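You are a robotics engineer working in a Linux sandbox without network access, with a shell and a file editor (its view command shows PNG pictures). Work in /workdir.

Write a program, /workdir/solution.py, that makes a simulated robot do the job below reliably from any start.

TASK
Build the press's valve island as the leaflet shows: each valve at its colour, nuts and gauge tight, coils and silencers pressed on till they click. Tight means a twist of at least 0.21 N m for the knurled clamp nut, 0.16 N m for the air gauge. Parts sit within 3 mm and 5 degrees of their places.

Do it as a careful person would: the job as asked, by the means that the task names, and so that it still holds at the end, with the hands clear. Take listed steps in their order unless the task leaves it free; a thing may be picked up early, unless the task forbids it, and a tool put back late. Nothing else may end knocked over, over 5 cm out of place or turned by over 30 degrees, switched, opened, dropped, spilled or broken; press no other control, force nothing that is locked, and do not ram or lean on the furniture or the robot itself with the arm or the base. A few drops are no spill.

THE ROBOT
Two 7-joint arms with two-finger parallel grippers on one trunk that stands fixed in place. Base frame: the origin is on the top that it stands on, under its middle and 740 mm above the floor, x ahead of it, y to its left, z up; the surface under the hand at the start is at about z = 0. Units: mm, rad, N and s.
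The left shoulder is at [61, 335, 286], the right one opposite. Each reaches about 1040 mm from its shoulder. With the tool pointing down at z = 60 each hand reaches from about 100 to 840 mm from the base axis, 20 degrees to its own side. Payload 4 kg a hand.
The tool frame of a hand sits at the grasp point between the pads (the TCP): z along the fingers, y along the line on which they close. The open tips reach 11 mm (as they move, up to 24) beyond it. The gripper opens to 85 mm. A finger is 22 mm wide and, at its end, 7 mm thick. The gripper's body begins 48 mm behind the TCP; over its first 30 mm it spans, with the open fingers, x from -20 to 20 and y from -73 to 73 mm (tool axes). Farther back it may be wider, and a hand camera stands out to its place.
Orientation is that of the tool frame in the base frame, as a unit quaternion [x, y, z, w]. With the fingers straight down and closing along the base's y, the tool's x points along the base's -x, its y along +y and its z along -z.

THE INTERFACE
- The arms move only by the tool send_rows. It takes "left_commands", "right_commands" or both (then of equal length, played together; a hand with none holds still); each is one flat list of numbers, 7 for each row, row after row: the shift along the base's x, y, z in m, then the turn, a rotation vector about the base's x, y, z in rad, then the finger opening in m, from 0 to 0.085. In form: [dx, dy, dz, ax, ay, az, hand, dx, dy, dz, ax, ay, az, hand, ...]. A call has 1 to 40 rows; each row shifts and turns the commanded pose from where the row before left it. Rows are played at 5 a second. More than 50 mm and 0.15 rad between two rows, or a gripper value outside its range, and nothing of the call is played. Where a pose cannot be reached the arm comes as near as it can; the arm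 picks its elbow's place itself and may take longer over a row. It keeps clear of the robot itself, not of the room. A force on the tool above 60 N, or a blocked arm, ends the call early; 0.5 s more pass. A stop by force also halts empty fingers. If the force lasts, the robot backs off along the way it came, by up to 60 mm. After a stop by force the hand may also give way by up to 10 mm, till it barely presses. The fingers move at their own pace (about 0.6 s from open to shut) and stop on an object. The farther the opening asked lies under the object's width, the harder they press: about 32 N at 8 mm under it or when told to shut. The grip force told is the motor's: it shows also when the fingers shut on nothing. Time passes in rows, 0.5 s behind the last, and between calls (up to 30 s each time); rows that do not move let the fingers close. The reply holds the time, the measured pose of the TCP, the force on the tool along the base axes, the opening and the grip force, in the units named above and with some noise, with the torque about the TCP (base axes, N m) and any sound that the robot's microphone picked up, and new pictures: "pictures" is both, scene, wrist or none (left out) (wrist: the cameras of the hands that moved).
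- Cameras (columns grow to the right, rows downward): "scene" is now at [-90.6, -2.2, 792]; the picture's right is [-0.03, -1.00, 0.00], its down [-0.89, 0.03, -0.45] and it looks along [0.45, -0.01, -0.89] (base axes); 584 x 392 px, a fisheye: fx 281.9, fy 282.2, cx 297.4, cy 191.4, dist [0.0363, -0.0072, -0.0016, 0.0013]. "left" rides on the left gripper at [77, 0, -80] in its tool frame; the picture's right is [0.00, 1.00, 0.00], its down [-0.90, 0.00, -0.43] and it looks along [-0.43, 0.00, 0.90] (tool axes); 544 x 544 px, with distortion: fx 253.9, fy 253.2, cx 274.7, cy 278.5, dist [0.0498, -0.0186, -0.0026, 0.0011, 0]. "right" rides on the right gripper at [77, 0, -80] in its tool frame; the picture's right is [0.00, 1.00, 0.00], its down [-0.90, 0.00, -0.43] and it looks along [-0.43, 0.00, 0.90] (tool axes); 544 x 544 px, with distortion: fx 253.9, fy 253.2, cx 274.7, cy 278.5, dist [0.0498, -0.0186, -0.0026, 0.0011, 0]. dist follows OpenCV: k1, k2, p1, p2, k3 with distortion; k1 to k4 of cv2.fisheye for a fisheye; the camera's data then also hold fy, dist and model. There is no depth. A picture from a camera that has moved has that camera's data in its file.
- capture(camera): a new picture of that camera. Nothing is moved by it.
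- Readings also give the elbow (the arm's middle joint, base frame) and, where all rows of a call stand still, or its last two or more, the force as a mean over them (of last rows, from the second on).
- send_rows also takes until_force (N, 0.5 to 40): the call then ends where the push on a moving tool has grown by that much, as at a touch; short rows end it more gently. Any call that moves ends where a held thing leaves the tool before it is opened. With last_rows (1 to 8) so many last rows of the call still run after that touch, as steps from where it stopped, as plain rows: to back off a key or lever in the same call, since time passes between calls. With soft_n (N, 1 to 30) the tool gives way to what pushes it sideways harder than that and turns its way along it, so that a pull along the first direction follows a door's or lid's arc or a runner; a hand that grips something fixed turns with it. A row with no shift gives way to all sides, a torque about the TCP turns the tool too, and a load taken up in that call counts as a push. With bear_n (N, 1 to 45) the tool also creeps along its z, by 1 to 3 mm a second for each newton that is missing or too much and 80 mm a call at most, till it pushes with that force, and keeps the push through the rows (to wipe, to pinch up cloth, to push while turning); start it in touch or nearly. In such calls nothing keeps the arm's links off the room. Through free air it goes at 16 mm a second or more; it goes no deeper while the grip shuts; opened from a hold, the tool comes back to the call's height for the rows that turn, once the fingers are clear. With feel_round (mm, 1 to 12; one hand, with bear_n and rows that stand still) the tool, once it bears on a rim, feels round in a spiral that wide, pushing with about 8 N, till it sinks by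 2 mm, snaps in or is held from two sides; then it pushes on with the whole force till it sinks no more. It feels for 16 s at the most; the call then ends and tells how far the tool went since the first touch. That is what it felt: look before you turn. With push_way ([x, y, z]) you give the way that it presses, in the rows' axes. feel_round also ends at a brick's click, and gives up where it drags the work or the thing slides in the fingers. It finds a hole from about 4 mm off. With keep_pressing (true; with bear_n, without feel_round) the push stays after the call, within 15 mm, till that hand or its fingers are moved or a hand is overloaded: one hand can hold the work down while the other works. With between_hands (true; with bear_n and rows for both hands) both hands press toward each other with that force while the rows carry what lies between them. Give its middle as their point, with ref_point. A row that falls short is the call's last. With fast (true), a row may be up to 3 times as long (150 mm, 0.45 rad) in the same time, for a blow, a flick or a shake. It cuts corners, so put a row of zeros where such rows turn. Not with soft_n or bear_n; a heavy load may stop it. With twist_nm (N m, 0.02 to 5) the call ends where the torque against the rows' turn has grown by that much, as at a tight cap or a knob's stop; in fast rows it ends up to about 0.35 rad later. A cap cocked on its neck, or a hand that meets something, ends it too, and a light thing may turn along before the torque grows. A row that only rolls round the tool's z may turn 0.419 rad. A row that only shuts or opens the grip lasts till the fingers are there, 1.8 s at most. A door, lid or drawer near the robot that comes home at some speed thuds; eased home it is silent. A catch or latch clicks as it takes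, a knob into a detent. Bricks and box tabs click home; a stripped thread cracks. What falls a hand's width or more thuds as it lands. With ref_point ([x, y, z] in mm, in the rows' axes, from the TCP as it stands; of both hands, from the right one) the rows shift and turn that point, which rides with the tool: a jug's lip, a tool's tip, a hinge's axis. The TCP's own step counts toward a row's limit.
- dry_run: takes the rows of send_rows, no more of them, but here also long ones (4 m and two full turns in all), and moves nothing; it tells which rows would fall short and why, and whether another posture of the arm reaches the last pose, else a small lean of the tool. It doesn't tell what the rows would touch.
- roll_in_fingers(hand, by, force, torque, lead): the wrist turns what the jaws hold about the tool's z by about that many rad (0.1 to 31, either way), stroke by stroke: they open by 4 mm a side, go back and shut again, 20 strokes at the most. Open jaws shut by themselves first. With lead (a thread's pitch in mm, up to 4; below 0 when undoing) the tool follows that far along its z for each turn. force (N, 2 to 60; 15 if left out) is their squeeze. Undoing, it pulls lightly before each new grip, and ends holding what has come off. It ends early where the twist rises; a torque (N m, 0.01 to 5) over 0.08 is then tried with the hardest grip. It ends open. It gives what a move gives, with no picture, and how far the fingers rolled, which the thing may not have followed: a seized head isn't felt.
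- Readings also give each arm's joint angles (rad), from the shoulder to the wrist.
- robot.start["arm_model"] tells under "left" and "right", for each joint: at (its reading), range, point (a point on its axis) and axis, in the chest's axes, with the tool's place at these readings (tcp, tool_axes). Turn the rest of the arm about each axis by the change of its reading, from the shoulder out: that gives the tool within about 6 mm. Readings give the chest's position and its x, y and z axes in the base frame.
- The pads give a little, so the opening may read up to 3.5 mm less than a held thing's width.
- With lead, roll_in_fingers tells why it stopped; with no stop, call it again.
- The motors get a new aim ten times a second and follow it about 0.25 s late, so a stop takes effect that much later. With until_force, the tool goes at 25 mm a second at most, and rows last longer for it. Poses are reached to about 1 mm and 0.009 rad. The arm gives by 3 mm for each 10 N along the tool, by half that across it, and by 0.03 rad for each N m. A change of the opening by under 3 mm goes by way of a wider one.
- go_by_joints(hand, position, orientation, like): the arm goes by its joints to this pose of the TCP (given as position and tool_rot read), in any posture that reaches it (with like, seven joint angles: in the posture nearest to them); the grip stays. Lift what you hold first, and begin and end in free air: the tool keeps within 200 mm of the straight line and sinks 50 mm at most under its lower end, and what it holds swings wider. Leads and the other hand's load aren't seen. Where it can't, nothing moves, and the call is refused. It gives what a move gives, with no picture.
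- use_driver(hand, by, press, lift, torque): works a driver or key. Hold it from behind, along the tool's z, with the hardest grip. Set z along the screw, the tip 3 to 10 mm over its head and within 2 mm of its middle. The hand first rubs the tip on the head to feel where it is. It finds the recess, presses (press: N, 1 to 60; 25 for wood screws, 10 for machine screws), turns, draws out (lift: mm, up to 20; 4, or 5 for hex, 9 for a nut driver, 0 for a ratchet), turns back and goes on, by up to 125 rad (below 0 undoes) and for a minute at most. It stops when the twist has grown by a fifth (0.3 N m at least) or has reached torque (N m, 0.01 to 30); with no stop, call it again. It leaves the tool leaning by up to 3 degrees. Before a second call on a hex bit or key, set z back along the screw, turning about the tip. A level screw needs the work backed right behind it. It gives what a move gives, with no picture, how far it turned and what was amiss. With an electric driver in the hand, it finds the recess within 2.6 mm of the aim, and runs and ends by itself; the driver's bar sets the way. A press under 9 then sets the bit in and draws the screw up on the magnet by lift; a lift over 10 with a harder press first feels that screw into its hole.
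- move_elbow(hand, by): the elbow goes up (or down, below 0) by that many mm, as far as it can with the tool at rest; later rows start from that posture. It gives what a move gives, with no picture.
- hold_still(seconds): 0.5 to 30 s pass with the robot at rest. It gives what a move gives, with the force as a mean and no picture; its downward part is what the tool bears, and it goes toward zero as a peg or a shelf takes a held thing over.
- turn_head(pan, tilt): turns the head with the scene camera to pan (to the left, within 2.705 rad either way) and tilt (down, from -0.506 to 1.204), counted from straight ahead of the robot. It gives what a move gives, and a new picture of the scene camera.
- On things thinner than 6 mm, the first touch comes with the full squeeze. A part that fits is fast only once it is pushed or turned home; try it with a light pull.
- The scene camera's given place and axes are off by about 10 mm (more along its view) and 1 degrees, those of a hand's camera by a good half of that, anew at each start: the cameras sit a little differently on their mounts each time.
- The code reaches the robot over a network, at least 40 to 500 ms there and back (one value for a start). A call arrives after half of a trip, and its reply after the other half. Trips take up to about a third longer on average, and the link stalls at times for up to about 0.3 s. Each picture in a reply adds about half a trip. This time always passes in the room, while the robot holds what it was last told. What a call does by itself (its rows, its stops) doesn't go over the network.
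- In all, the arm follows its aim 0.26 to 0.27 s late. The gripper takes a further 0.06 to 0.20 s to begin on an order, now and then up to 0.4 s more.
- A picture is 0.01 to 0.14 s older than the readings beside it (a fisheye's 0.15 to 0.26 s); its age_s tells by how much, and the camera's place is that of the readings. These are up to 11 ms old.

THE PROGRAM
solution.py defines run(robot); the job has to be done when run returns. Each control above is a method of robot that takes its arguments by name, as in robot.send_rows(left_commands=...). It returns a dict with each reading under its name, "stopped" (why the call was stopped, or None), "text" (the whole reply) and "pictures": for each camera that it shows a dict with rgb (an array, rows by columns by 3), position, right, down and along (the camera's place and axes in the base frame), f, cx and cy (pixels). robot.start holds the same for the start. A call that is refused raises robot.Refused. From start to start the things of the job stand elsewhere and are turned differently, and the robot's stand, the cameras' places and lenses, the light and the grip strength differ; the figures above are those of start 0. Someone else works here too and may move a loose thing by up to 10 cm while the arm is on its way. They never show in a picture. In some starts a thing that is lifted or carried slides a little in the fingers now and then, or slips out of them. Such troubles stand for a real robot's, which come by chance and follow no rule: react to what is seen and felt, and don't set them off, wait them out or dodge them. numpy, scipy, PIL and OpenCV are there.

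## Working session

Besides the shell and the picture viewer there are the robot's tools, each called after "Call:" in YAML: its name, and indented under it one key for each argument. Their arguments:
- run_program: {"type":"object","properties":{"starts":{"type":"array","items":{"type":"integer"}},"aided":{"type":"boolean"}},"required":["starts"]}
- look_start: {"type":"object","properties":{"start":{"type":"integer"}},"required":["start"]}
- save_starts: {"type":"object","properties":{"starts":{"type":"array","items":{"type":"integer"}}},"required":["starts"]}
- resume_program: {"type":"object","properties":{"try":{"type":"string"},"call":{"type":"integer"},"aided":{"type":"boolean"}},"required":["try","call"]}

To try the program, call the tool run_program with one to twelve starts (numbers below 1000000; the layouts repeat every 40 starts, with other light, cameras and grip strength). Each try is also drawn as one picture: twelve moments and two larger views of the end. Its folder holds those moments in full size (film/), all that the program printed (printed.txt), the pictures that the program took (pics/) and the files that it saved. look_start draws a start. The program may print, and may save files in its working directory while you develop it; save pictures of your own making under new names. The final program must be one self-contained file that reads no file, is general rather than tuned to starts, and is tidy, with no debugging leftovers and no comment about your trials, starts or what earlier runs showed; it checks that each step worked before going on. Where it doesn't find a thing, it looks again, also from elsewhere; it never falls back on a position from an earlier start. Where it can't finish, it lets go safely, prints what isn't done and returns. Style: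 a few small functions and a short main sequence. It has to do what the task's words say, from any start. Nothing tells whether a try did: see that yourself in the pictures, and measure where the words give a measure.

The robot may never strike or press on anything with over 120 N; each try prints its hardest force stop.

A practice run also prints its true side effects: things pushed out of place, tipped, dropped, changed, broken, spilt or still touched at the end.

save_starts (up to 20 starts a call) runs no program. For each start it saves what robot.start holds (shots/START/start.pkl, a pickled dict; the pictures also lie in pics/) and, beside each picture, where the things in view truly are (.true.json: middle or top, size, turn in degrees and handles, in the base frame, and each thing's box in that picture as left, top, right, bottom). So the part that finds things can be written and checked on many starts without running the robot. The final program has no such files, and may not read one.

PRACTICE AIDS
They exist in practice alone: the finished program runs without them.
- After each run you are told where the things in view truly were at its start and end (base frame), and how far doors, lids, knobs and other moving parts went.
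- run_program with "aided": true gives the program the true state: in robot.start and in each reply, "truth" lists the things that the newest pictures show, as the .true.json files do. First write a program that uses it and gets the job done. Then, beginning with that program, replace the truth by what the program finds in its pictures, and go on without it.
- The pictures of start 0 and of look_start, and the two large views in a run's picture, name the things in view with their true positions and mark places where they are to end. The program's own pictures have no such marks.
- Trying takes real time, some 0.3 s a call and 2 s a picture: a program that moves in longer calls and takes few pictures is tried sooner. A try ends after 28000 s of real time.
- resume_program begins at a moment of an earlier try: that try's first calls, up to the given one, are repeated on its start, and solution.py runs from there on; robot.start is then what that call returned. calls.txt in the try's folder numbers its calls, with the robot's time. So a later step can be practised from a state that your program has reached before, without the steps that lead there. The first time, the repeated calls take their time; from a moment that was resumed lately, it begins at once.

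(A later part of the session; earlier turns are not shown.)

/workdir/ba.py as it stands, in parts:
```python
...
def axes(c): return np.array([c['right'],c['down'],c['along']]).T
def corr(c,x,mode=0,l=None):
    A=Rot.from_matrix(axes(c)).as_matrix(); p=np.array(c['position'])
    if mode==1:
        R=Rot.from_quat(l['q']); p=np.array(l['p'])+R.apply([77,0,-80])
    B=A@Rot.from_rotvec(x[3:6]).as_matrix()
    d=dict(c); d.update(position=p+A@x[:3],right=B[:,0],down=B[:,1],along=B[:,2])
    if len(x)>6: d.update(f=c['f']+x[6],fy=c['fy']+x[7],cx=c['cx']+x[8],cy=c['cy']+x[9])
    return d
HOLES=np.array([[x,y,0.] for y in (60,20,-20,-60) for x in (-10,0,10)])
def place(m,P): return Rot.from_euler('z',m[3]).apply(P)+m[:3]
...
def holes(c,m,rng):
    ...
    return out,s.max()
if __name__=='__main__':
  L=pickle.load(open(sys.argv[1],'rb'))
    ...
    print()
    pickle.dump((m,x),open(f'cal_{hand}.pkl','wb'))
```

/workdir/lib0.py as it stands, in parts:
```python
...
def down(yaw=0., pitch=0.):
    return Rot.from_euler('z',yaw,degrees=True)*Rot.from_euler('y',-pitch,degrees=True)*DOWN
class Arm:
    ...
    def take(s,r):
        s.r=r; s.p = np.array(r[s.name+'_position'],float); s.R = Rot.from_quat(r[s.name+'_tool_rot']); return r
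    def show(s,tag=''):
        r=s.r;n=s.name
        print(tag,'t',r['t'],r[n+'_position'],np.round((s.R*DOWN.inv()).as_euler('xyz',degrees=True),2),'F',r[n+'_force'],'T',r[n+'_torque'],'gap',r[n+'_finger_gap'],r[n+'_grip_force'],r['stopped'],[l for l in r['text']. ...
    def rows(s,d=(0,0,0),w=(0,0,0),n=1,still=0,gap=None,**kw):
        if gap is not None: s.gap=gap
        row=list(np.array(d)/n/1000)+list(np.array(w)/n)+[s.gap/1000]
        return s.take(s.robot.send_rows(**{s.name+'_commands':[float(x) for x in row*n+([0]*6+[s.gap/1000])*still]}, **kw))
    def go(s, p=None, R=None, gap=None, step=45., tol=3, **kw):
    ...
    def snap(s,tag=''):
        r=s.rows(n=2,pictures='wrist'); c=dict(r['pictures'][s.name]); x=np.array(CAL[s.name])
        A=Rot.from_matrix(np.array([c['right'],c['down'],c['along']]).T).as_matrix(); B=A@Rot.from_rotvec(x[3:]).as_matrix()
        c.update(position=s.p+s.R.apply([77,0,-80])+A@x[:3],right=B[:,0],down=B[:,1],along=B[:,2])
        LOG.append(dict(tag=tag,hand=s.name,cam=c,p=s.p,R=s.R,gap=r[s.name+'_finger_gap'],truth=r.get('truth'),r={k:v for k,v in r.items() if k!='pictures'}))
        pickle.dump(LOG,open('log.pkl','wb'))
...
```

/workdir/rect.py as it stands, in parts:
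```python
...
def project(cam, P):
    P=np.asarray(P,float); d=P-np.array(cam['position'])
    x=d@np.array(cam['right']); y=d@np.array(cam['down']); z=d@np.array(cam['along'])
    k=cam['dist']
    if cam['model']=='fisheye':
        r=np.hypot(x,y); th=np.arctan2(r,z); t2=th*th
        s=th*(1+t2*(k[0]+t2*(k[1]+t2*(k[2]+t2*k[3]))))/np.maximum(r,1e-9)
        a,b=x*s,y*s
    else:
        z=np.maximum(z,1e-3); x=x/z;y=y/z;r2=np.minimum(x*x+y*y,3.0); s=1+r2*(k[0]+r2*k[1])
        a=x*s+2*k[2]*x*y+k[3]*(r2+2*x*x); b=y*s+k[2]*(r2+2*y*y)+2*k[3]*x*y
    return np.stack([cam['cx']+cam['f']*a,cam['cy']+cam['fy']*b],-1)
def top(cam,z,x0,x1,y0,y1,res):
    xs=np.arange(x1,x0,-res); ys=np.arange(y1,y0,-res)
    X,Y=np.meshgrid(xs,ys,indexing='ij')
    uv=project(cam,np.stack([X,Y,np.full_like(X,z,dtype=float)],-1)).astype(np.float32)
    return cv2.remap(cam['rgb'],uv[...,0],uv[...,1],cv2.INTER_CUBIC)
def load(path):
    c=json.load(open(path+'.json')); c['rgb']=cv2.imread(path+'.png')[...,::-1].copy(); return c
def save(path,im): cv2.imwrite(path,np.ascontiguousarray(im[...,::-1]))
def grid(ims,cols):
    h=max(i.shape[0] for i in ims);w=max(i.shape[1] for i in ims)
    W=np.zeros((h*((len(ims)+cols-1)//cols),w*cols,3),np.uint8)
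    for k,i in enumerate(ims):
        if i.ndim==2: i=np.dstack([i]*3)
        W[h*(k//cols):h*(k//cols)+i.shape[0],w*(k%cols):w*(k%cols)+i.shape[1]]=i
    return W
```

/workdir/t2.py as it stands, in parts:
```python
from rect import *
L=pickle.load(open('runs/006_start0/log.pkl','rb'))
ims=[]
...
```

```bash
cd /workdir; head -c 2500 runs/007_start0/printed.txt; cat > t3.py <<'E'
from rect import *
import sys
L=pickle.load(open(sys.argv[1],'rb'))
idx=[int(a) for a in sys.argv[3:]]
save('pics/m.png',grid([L[i]['cam']['rgb'][::-1,::-1] for i in idx],int(sys.argv[2])))
print([(i,l['tag']) for i,l in enumerate(L)])
E
python3 t3.py runs/007_start0/log.pkl 3 0 2 4 6 5 7
```

```text
{'stopped': None, 'text': 'left hand would fall short: row 1 (row 1: joint 6, 7 at its end (1 is at the shoulder); short by 2.0 mm and 0.89 rad; another posture of the arm reaches the last pose)', 'left hand would fall short': 'row 1 (row 1: joint 6, 7 at its end (1 is at the shoulder); short by 2.0 mm and 0.89 rad; another posture of the arm reaches the last pose)', 'pictures': {}}
left hand would fall short: row 1 (row 1: joint 4 at its end (1 is at the shoulder); short by 125.0 mm and 0.0 rad; no clear posture reaches the last pose from here; it does with the tool turned by [0.0, 0.524, 0.0] rad about the base axes)
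joints t 15.2 [380.3, 129.6, 280.0] [  0.14 -59.8  -90.08] F [0.0, 0.7, -0.1] T [-0.03, -0.02, 0.02] gap 85.0 0.2 None []
 go0 t 105.1 [337.8, 333.7, 96.5] [-0.23  0.12  0.23] F [-0.2, -0.1, -0.2] T [0.03, 0.02, -0.07] gap 85.0 0.1 None ["left joints allow a turn about the tool's z of: [6.283, -1.571]"]
 go1 t 106.7 [338.4, 331.6, 99.4] [0.46 0.23 0.23] F [0.7, -0.5, 0.3] T [0.0, -0.01, 0.0] gap 85.0 0.0 None ["left joints allow a turn about the tool's z of: [6.283, -1.571]"]
 go2 t 107.5 [339.7, 332.8, 100.4] [-0.23 -0.34 -0.34] F [0.4, -0.6, -0.1] T [0.03, 0.0, -0.01] gap 85.0 0.0 None ["left joints allow a turn about the tool's z of: [6.283, -1.571]"]
 go3 t 108.4 [339.6, 332.4, 100.6] [0.34 0.23 0.23] F [0.5, 0.3, 0.0] T [0.01, -0.03, 0.02] gap 85.0 0.1 None ["left joints allow a turn about the tool's z of: [6.283, -1.571]"]
 go4 t 109.2 [338.3, 332.5, 100.5] [0.11 0.23 0.11] F [-0.3, 0.1, 0.1] T [-0.03, -0.01, 0.01] gap 85.0 0.1 None ["left joints allow a turn about the tool's z of: [6.283, -1.571]"]
step t 110.0 [339.3, 332.1, 100.4] [0.11 0.34 0.11] F [1.2, -0.2, 0.0] T [-0.03, 0.04, 0.0] gap 85.0 0.1 None ["left joints allow a turn about the tool's z of: [6.283, -1.571]"]
step t 110.8 [339.3, 332.2, 100.4] [0.11 0.23 0.11] F [0.4, 0.6, 0.4] T [0.0, 0.03, 0.0] gap 85.0 0.1 None ["left joints allow a turn about the tool's z of: [6.283, -1.571]"]
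step t 111.6 [339.4, 331.3, 101.5] [0.11 0.23 0.11] F [-0.9, 0.0, 0.3] T [0.0, -0.03, 0.02] gap 85.0 0.0 None ["left joints allow a turn about the tool's z of: [6.283, -1.571]"]
step t 112.4 [340.3, 332.4, 101.5] [0.11 0.34 0.11] F [-0.5, 0.7, 0.7] T [0.02, -0.03, 0.01] gap 85.0 0.0 None ["left joints allow a turn about the tool's z of: [6.283, -1.571]"]
step t 113.2 [340.3, 332.3, 100.5] [0.11 0.34 0.11] F [0.0, 0.3, 0.9] T [0.02, -0.02, 0.0] gap 85.0 0.0 None ["left joints allow a turn about [(0, 'side'), (1, 'side'), (2, 85), (3, 85), (4, 62), (5, 62), (6, 28), (7, 28), (8, ([447, -262, 7], -30, 30)), (9, ([355, -485, 28], -60, 30)), (10, ([388, -366, 24], -60, 30)), (11, ([251, -415, 16], -150, 30)), (12, ([304, -479, 24], -130, 30)), (13, ([275, -230, 50], 0, 30)), (14, ([275, -100, 50], 0, 30)), (15, ([275, 20, 50], 0, 30)), (16, ([338, 171, 24], -10, 30)), (17, ([413, 184, 24], 0, 25)), (18, ([474, 216, 5], 0, 20)), (19, ([339, 332, 6], 0, 0))]
```

View /workdir/pics/m.png

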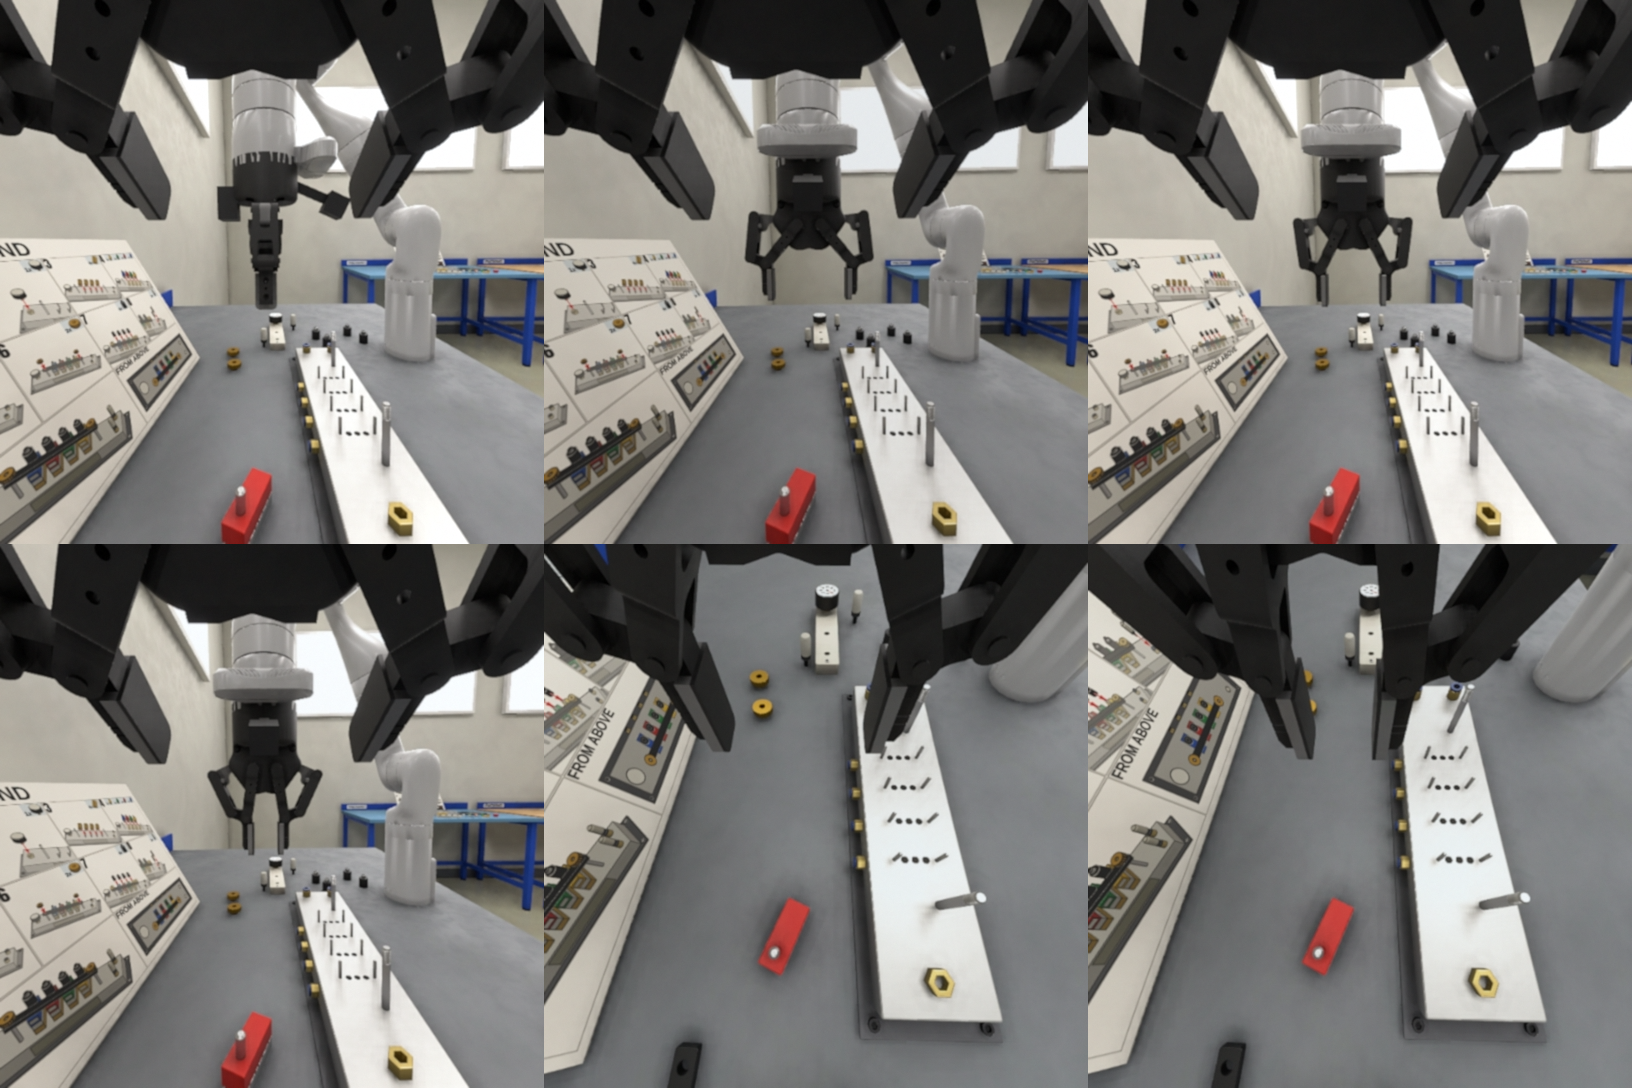

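```bash
cd /workdir; cat >> rect.py <<'E'
def plane(cam,o,u,v,ur,vr,res,tick=10):
    """picture of the plane o+a*u+b*v (a to the right, b up) with ticks"""
    a=np.arange(ur[0],ur[1],res); b=np.arange(vr[1],vr[0],-res)
    A,B=np.meshgrid(a,b)
    P=np.array(o,float)+A[...,None]*np.array(u,float)+B[...,None]*np.array(v,float)
    uv=project(cam,P).astype(np.float32)
    im=cv2.remap(np.ascontiguousarray(cam['rgb']),uv[...,0],uv[...,1],cv2.INTER_CUBIC)
    im=(255*(im/255.)**0.7).astype(np.uint8)
    for t in range(int(np.ceil(ur[0]/tick))*tick,int(ur[1]),tick):
        x=int((t-ur[0])/res); cv2.putText(im,str(t),(x-8,im.shape[0]-4),0,.4,(255,255,0))
        for s in range(int(np.ceil(vr[0]/tick))*tick,int(vr[1]),tick): cv2.circle(im,(x,int((vr[1]-s)/res)),1,(255,0,255),-1)
    for t in range(int(np.ceil(vr[0]/tick))*tick,int(vr[1]),tick): cv2.putText(im,str(t),(0,int((vr[1]-t)/res)+4),0,.4,(255,255,0))
    return im
def facing(cam,p,ur,vr,res,tick=10):
    d=np.array([p[0],p[1],0.])-cam['position']; u=np.array([d[1],-d[0],0]); u/=np.linalg.norm(u)
    return plane(cam,[p[0],p[1],0],u,[0,0,1],ur,vr,res,tick)
E
cat > t4.py <<'E'
from rect import *
L=pickle.load(open('runs/007_start0/log.pkl','rb'))
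ims=[]
ims.append(plane(L[0]['cam'],L[1]['p'],L[1]['R'].apply([1,0,0]),L[1]['R'].apply([0,0,-1]),(-90,130),(-40,200),0.5))
for i in (2,4,6): ims.append(plane(L[i]['cam'],L[i+1]['p'],L[i+1]['R'].apply([0,1,0]),L[i+1]['R'].apply([0,0,-1]),(-110,110),(-40,200),0.5))
a=grid(ims,4)
ims=[facing(L[8]['cam'],[447,-262],(-22,22),(-15,65),0.125,5),facing(L[9]['cam'],[355,-485],(-22,22),(-15,65),0.125,5),facing(L[12]['cam'],[304,-479],(-22,22),(-15,65),0.125,5),facing(L[11]['cam'],[251,-415],(-22,22),(-15,65),0.125,5),facing(L[10]['cam'],[388,-366],(-22,22),(-15,65),0.125,5)]
b=grid(ims,5)
save('pics/m.png',np.vstack([a,b]))
E
python3 t4.py
```

```text
(no output)
```

View /workdir/pics/m.png

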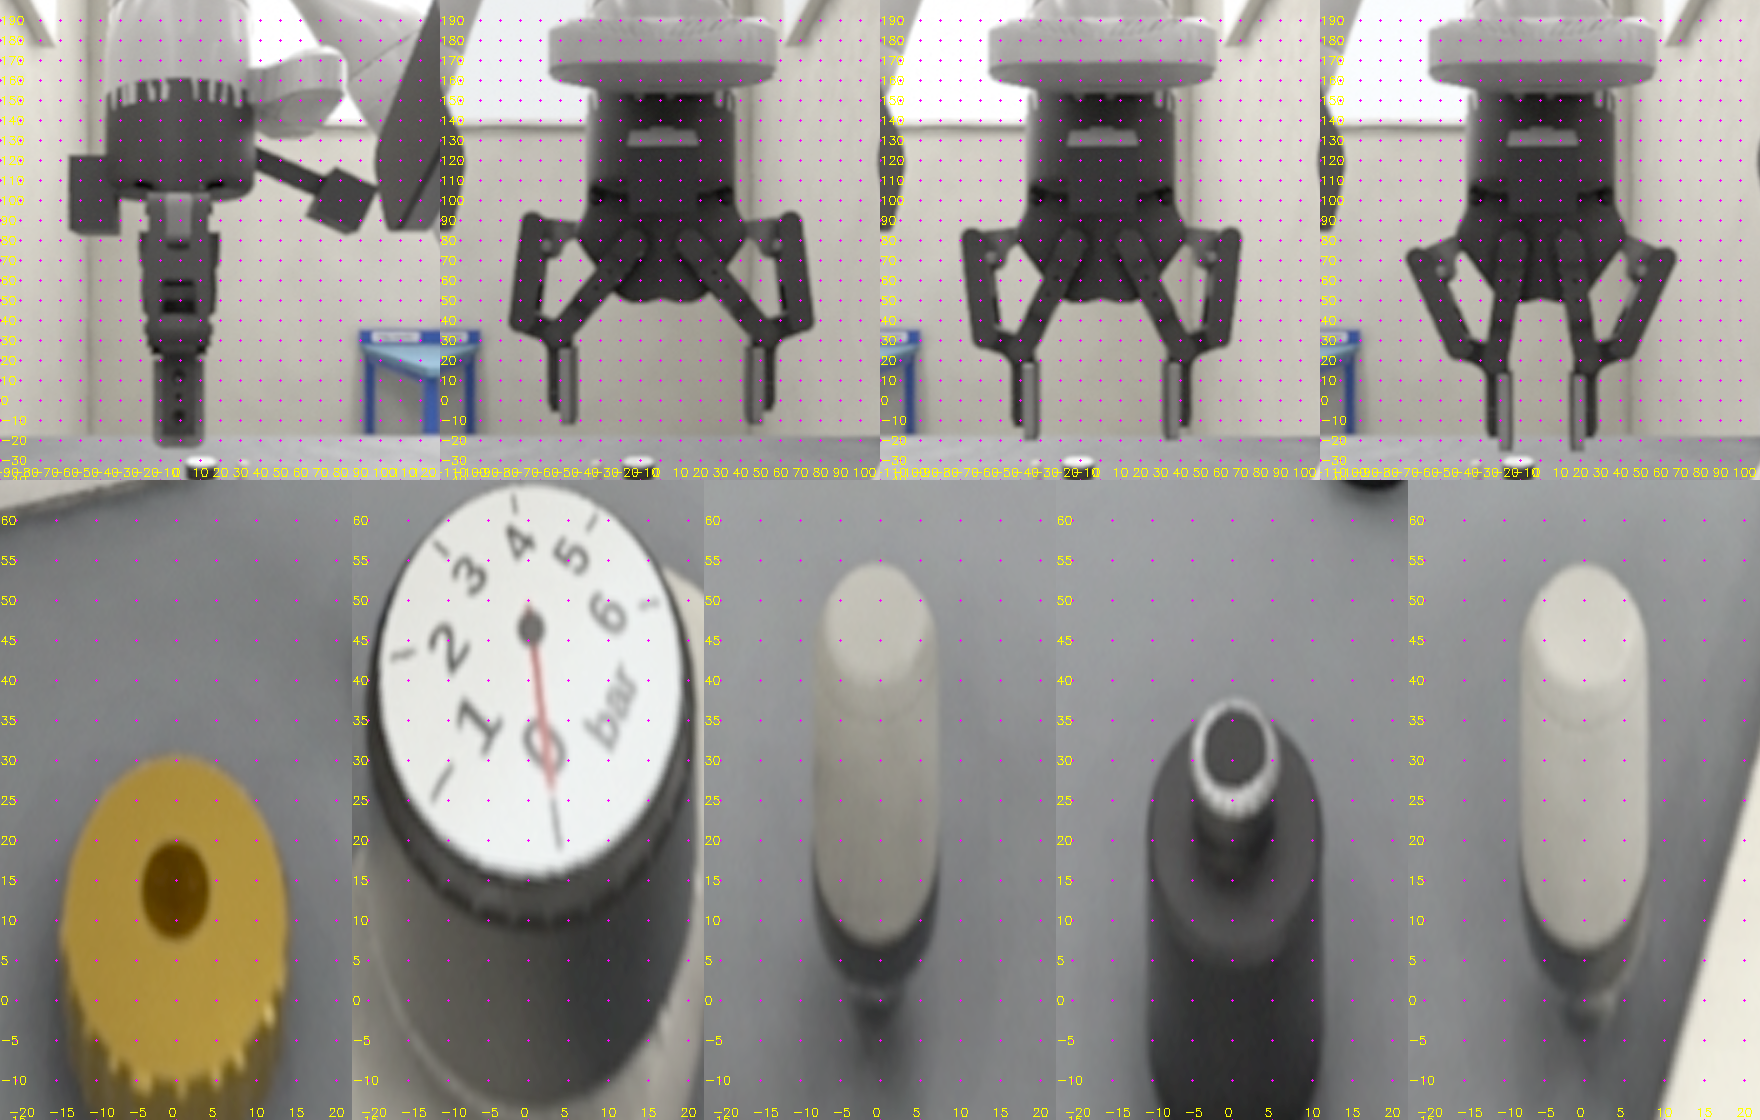

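```bash
cd /workdir; cat > t4.py <<'E'
from rect import *
from scipy.optimize import minimize
L=pickle.load(open('runs/007_start0/log.pkl','rb'))
c=L[0]['cam']
ims=[facing(c,[261,0],(-15,15),(25,115),0.15,5),plane(c,[275,-40,0],[-1,0,0],[0,0,1],(-30,30),(15,105),0.15,5),facing(c,[275,50],(-15,15),(15,105),0.15,5)]
a=np.hstack(ims)
c=L[14]['cam']
b=plane(c,[231,-100,0],[0,-1,0],[0,0,1],(-185,185),(-10,45),0.22,10)
def d(y): return np.array([-np.sin(np.radians(y)),np.cos(np.radians(y)),0])
n=np.array([np.cos(np.radians(170+90)),np.sin(np.radians(170+90)),0])
ims2=[top(L[17]['cam'],30,380,445,145,225,0.15)]
save('pics/m.png',grid([L[i]['cam']['rgb'][::-1,::-1] for i in (13,15,16,17,18,19)],3))
save('pics/m2.png',grid([a,b],1))
E
python3 t4.py
```

```text
(no output)
```

View /workdir/pics/m.png

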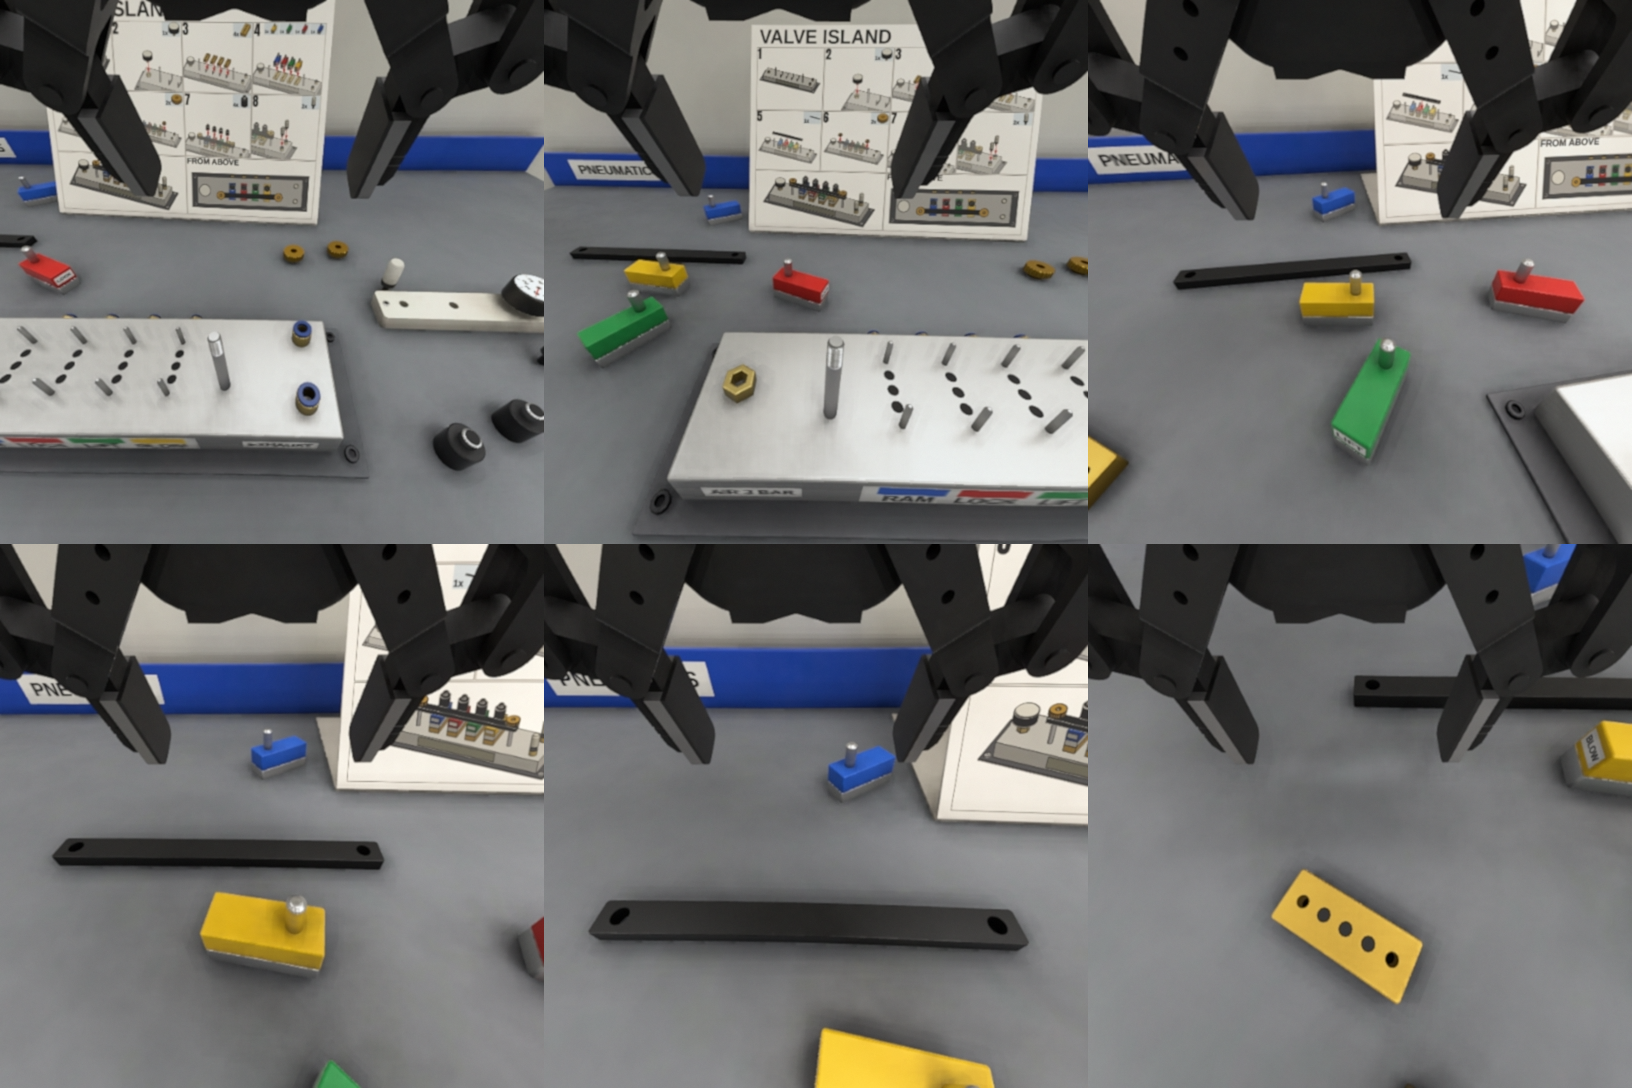

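View /workdir/pics/m2.png

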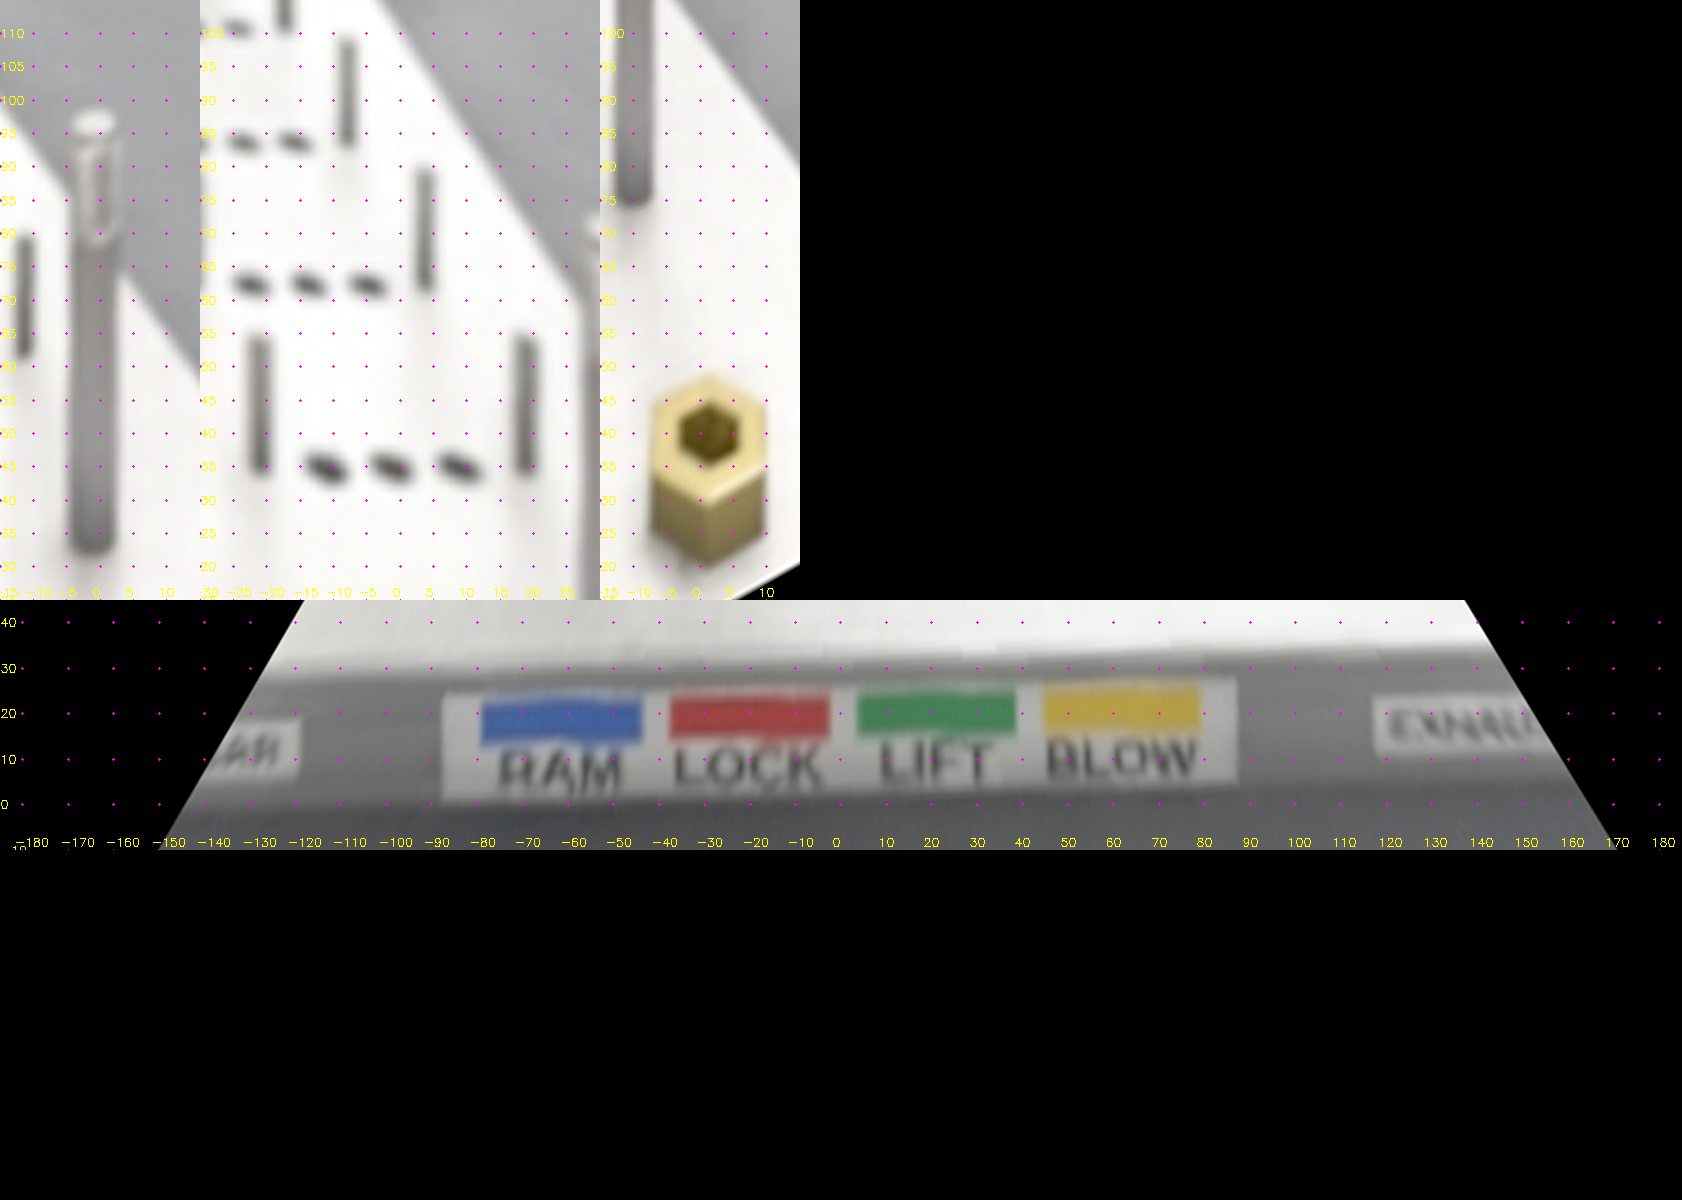

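```bash
cd /workdir; cat > ba2.py <<'E'
from ba import *
def rays(c,uv):
    K=np.array([[c['f'],0,c['cx']],[0,c['fy'],c['cy']],[0,0,1]])
    n=cv2.undistortPointsIter(np.asarray(uv,float).reshape(-1,1,2),K,np.array(c['dist']),None,None,(3,30,1e-9)).reshape(-1,2)
    return np.c_[n,np.ones(len(n))]@axes(c).T
def edges(c,m,hx,hy):
    P=[];N=[]
    for s in (-1,1):
        for t in np.arange(-165,166,10): P.append([s*hx,t,0]);N.append([s,0,0])
        for t in np.arange(-36,37,6): P.append([t,s*hy,0]);N.append([0,s,0])
    P,N=np.array(P,float),np.array(N,float)
    t=np.arange(-4,4.01,.1)
    uv=project(c,place(m,(P[:,None]+N[:,None]*t[:,None]).reshape(-1,3))).reshape(len(P),len(t),2).astype(np.float32)
    g=cv2.remap(c['rgb'].astype(np.float32).mean(2),uv[...,0],uv[...,1],cv2.INTER_CUBIC)
    d=-ndi.gaussian_filter1d(g,5,axis=1,order=1); k=d.argmax(1)
    ok=(g[:,:10].mean(1)>170)&(g[:,-10:].mean(1)<0.8*g[:,:10].mean(1))&(g[:,-10:].mean(1)>60)&(abs(k-40)<28)&(uv.min((1,2))>3)&(uv.max((1,2))<540)
    return uv[np.arange(len(P)),k][ok],N[ok]
if __name__=='__main__':
  L=pickle.load(open('runs/006_start0/log.pkl','rb')); out={}
  for hand in ['right','left']:
    V=[l for l in L[:26] if l['hand']==hand][(hand=='left'):]
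    m,x=pickle.load(open(f'cal_{hand}.pkl','rb')); h=np.array([44.,176])
    for it in range(3):
        O=[holes(corr(l['cam'],x,1,l),m,6)[0] for l in V]; E=[edges(corr(l['cam'],x,1,l),m,*h) for l in V]
        def f(v):
            out=[]
            for l,o,(uv,N) in zip(V,O,E):
                c=corr(l['cam'],v[6:],1,l)
                out.append((project(c,place(v[:4],HOLES[[k for k,_ in o]]))-np.array([u for _,u in o])).ravel())
                d=rays(c,uv); P=c['position']+d*((v[2]-c['position'][2])/d[:,2])[:,None]
                q=Rot.from_euler('z',-v[3]).apply(P-v[:3]); out.append(0.5*((q*N).sum(1)-abs(N[:,:2])@v[4:6]))
            return np.concatenate(out)
        r=least_squares(f,np.r_[m,h,x],loss='cauchy',f_scale=0.2,x_scale='jac'); m,h,x=r.x[:4],r.x[4:6],r.x[6:]
    np.set_printoptions(suppress=True); print(hand,m.round(4),h.round(2),x.round(4).tolist(),np.median(abs(r.fun)))
    out[hand]=[corr(l['cam'],x,1,l) for l in V]
  pickle.dump(out,open('views0.pkl','wb'))
  cams=out['right']+out['left']; ims=[]
  for (fx,fy,z0) in [(275,50,46),(300,-252,48),(250,-252,48),(261,0,96),(261,-200,96),(295,-40,55)]:
    best=None
    for z in np.arange(z0-6,z0+6,.5):
        r=8 if z0<50 else 3
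        S=np.array([top(c,z,fx-r,fx+r,fy-r,fy+r,.25) for c in cams],float); v=np.median(abs(S-np.median(S,0)).mean((1,2,3)))
        if best is None or v<best[0]: best=(v,z)
    print(fx,fy,best)
    ims.append(np.median([plane(c,[fx,fy,best[1]],[0,-1,0],[1,0,0],(-14,14),(-14,14),.1,2) for c in cams],0).astype(np.uint8))
  save('pics/m.png',grid(ims,6))
E
python3 ba2.py
```

```text
right [ 274.8482 -100.2167   33.4221    0.0013] [ 44.25 178.76] [-7.9978, -6.6175, 1.023, -0.0008, 0.0076, -0.011] 0.09886646836617885
left [ 274.9964 -100.2491   33.0995    0.0015] [ 44.38 178.9 ] [-2.8635, 2.3069, -4.3936, 0.0054, -0.0061, 0.01] 0.09791987206832609
275 50 (np.float64(21.620849609375), np.float64(43.5))
300 -252 (np.float64(25.10791015625), np.float64(51.0))
250 -252 (np.float64(28.636311848958332), np.float64(49.5))
261 0 (np.float64(18.53935185185185), np.float64(94.0))
261 -200 (np.float64(24.228587962962962), np.float64(96.5))
295 -40 (np.float64(17.25636574074074), np.float64(52.0))
```

View /workdir/pics/m.png

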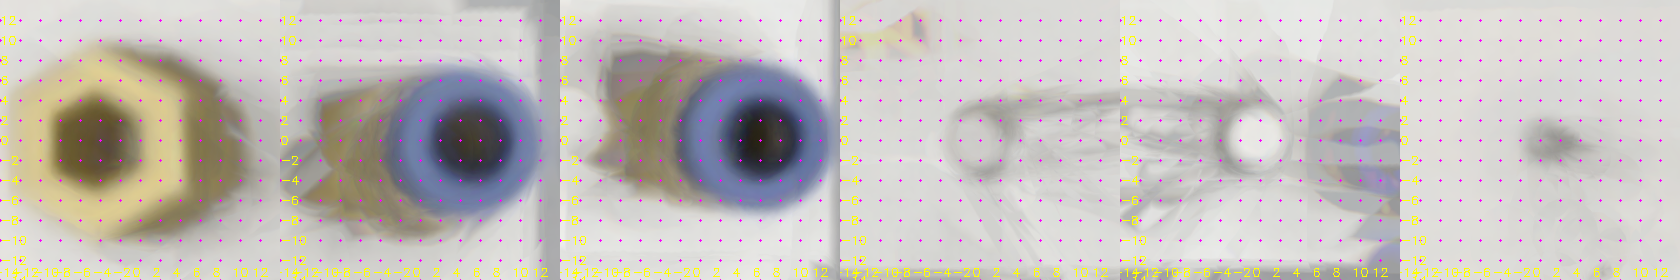

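```bash
cd /workdir; cat > t5.py <<'E'
from ba2 import *
V=pickle.load(open('views0.pkl','rb')); cams=V['right']+V['left']
L=pickle.load(open('runs/007_start0/log.pkl','rb')); cams+=[L[i]['cam'] for i in (0,1,3,5,13,14,15)]
def tri(p,kind):
  p=np.array(p,float)
  for it in range(3):
    A=np.zeros((3,3));b=np.zeros(3);R=[]
    for c in cams:
        uv=project(c,p)
        if uv.min()<25 or uv.max()>520: continue
        im=top(c,p[2],p[0]-13,p[0]+13,p[1]-13,p[1]+13,.2).astype(float)
        if kind=='blue': m=(im[...,2]-im[...,0])>25
        else:
            y=im[...,0]-im[...,2]; m=(y>35)&(im[...,0]>0.85*np.percentile(im[...,0][y>35] if (y>35).any() else [0],90))
        m=ndi.binary_fill_holes(m); a=m.sum()*.04
        if not (130<a<210 if kind=='blue' else 200<a<330): continue
        i,j=ndi.center_of_mass(m); q=np.array([p[0]+13-i*.2,p[1]+13-j*.2,p[2]]); d=q-c['position']; d/=np.linalg.norm(d)
        M=np.eye(3)-np.outer(d,d); A+=M; b+=M@q; R.append((M,q,a))
    p=np.linalg.solve(A,b)
  print(p.round(2),len(R),np.round([np.linalg.norm(M@(p-q)) for M,q,a in R],1),np.median([a for _,_,a in R]))
tri([300,-257,50],'blue');tri([250,-257,50],'blue');tri([275,55,44],'brass')
E
python3 t5.py
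```

```text
[ 300.16 -257.71   50.02] 24 [0.6 0.5 0.2 0.5 0.3 0.1 0.2 0.3 0.3 0.4 0.3 0.3 0.4 0.2 0.4 0.2 0.2 0.3
 0.2 0.1 1.  1.2 0.6 0.9] 174.82
[ 250.2  -257.85   49.68] 19 [0.4 0.3 0.1 0.3 0.3 0.1 0.1 0.2 0.2 0.4 0.5 0.4 0.2 0.2 0.2 0.2 0.  0.2
 0.6] 174.8
[274.64  54.33  43.96] 26 [0.5 0.1 0.4 0.2 0.2 0.3 0.1 0.2 0.4 0.3 0.2 0.5 0.5 0.1 0.4 0.3 0.3 0.1
 0.3 0.2 0.4 1.1 0.5 1.  1.  0.7] 248.06
```

```bash
cd /workdir
sed -i "s/^CAL=.*/CAL={'right':[-8.0,-6.6,1.0,-8e-4,7.6e-3,-1.1e-2],'left':[-2.86,2.3,-4.4,5.4e-3,-6.1e-3,1e-2]}/" lib0.py
sed -i "s/'head p','pictures'/'head p','pictures','left joints','right joints'/" lib0.py
cat >> lib0.py <<'E'
def tip(g): return np.sqrt(57.15**2-(g/2-4.9)**2)-32
def pick(a,x,y,ztip,yaw,w,opening=14):
    z=ztip+tip(w)
    a.go([x,y,z+70],down(yaw),gap=w+opening); a.snap('pre'); a.go([x,y,z],tol=1.2); a.rows(gap=max(0,w-10),n=4); a.show('grip')
    a.go([a.p[0],a.p[1],z+70]); a.snap('held')
E
cat lib0.py > solution.py; cat >> solution.py <<'E'
def run(robot):
    L,R=Arm(robot,'left'),Arm(robot,'right')
    L.take(robot.go_by_joints(hand='left',position=[380,130,280],orientation=[float(x) for x in down(-90,64).as_quat()]))
    L.go([380,70,200])
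    R.go([355,-485,200],down(-20))
    pick(R,355,-485,31,-20,40)
    R.go([380,-40,200],down(-90)); R.snap('show'); L.snap('gauge')
    L.go([380,300,250],down(0,0))
    z=44+21+tip(40)
    R.go([275,54.5,z+40],down(-20)); R.go([275,54.5,z+5],tol=1.2); R.snap('above'); R.show('above')
    R.rows([0,0,-20],n=10,until_force=4); R.show('touch'); R.snap('touch')
    R.rows(n=3,bear_n=8,feel_round=3); R.show('feel'); R.snap('feel')
    for k in range(3):
        R.take(robot.roll_in_fingers(hand='right',by=20,force=15,torque=0.22,lead=1.0)); R.show('roll')
    R.gap=50; R.snap('rolled')
    R.go(R.p+[0,0,60],gap=60); R.snap('end')
E
```

```text
(no output)
```

Call:
run_program:
  starts: [0]
  aided: true

```text
start 0: the program ran to its end; ended at 159 s after 34 calls; force stops 0; side effects: none; picture: runs/008_start0/film.png
truly, at the start (base frame, mm): throttle plate middle [263.0, 316.0, 6.0], turned -120.0 degrees; blue valve middle [598.0, 169.0, 24.0], turned 31.0 degrees; throttle plate middle [69.0, 162.0, 6.0], turned 31.0 degrees; red valve middle [396.0, 25.0, 24.0], turned -24.0 degrees; throttle plate middle [339.0, 332.0, 6.0], turned 149.0 degrees; green valve middle [338.0, 171.0, 24.0], turned -129.0 degrees; throttle plate middle [239.0, 401.0, 6.0], turned 44.0 degrees; yellow valve middle [413.0, 184.0, 24.0], turned 170.0 degrees; black clamp bar middle [474.0, 216.0, 5.0], turned -92.0 degrees; black coil middle [234.0, -362.0, 16.0], turned 75.0 degrees; black coil middle [251.0, -415.0, 16.0], turned -66.0 degrees; knurled clamp nut middle [447.0, -262.0, 7.0], turned 178.0 degrees; white silencer middle [388.0, -366.0, 24.0], turned 134.0 degrees; knurled clamp nut middle [458.0, -322.0, 7.0], turned 167.0 degrees;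 white silencer middle [304.0, -479.0, 24.0], turned -115.0 degrees; air gauge middle [355.0, -485.0, 28.0], turned -90.0 degrees
truly, at the end (base frame, mm): throttle plate middle [263.0, 316.0, 6.0], turned -120.0 degrees; throttle plate middle [69.0, 162.0, 6.0], turned 31.0 degrees; red valve middle [396.0, 25.0, 24.0], turned -24.0 degrees; throttle plate middle [339.0, 332.0, 6.0], turned 149.0 degrees; green valve middle [338.0, 171.0, 24.0], turned -129.0 degrees; throttle plate middle [239.0, 401.0, 6.0], turned 44.0 degrees; yellow valve middle [413.0, 184.0, 24.0], turned 170.0 degrees; black clamp bar middle [474.0, 216.0, 5.0], turned -92.0 degrees; black coil middle [234.0, -362.0, 16.0], turned 75.0 degrees; black coil middle [251.0, -415.0, 16.0], turned -66.0 degrees; black coil middle [136.0, -387.0, 16.0], turned -137.0 degrees; black coil middle [161.0, -437.0, 16.0], turned -165.0 degrees; knurled clamp nut middle [447.0, -262.0, 7.0], turned 178.0 degrees; white silencer middle [388.0, -366.0, 24.0], turned 134.0 degrees; knurled clamp nut middle [458.0, -322.0, 7.0], turned 167.0 degrees; white silencer middle [304.0, -479.0, 24.0], turned -115.0 degrees
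grip t 22.1 [355.0, -485.5, 54.8] [  0.43   0.19 -19.7 ] F [-0.4, 0.7, 0.5] T [0.0, 0.02, -0.01] gap 40.1 27.1 None []
above t 40.5 [275.4, 54.3, 92.5] [ -0.34  -0.06 -19.81] F [0.6, -0.5, -0.1] T [-0.03, -0.02, 0.01] gap 40.1 27.3 None []
touch t 42.0 [275.1, 53.3, 88.5] [ -0.36   0.05 -19.81] F [-0.2, 0.1, 0.1] T [-0.02, -0.01, 0.0] gap 40.1 26.6 stopped in row 4 (right hand): the force on the tool changed by as much as was asked; the commanded pose now lies on the row's line, as far along as the tool got ["stopped in row 4 (right hand): the force on the tool changed by as much as was asked; the commanded pose now lies on the row's line, as far along as the tool got"]
feel t 51.3 [275.0, 55.1, 83.9] [  0.55   0.21 -19.58] F [0.6, 1.5, 0.6] T [-0.02, 0.0, 0.01] gap 40.1 27.8 stopped in row 3 (right hand): it sank and bears again, or is held from two sides; the commanded pose is now the measured one ['the right tool went since the first touch: [-0.2, 1.4, -4.9]', 'stopped in row 3 (right hand): it sank and bears again, or is held from two sides; the commanded pose is now the measured one']
roll t 120.0 [274.0, 54.5, 80.3] [ 0.21 -0.53 30.13] F [-0.4, -0.3, 0.0] T [0.01, 0.02, 0.01] gap 59.3 0.0 None ['fingers rolled: 17.977', 'strokes: 6']
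roll t 143.4 [274.1, 53.9, 80.7] [   0.23    0.52 -131.95] F [-0.2, 0.7, 0.1] T [-0.01, 0.01, -0.01] gap 58.9 0.0 the twist at the wrist rose to the torque asked for ['fingers rolled: 0.541', 'strokes: 2', 'stopped: the twist at the wrist rose to the torque asked for']
roll t 155.3 [274.1, 53.9, 80.8] [ 1.2000e-01  5.7000e-01 -1.3359e+02] F [-0.4, -0.2, -0.2] T [0.02, 0.0, -0.01] gap 58.2 0.1 the twist at the wrist rose to the torque asked for ['fingers rolled: 0.017', 'strokes: 2', 'stopped: the twist at the wrist rose to the torque asked for']
```

```bash
cd /workdir; cat > t4.py <<'E'
from rect import *
L=pickle.load(open('runs/008_start0/log.pkl','rb'))
print([(i,l['tag']) for i,l in enumerate(L)])
r=L[2]
a=plane(L[3]['cam'],r['p'],r['R'].apply([0,1,0]),r['R'].apply([0,0,-1]),(-34,34),(-53,15),0.125,5)
save('pics/m.png',grid([a]+[L[i]['cam']['rgb'][::-1,::-1] for i in (1,4,6,7,8)],3))
print(L[-1]['truth'][-3:])
E
python3 t4.py
```

```text
[(0, 'pre'), (1, 'held'), (2, 'show'), (3, 'gauge'), (4, 'above'), (5, 'touch'), (6, 'feel'), (7, 'rolled'), (8, 'end')]
[{'name': 'knurled clamp nut', 'centre': [447.0, -262.0, 7.0], 'size': [28.0, 28.0, 14.0], 'yaw': 178.0, 'tilt': 0, 'foot_top_z': [0.0, 14.0]}, {'name': 'white silencer', 'centre': [388.0, -366.0, 24.0], 'size': [16.0, 16.0, 47.0], 'yaw': 134.0, 'tilt': 0, 'foot_top_z': [0.0, 47.0]}, {'name': 'knurled clamp nut', 'centre': [458.0, -322.0, 7.0], 'size': [28.0, 28.0, 14.0], 'yaw': 167.0, 'tilt': 0, 'foot_top_z': [0.0, 14.0]}]
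```

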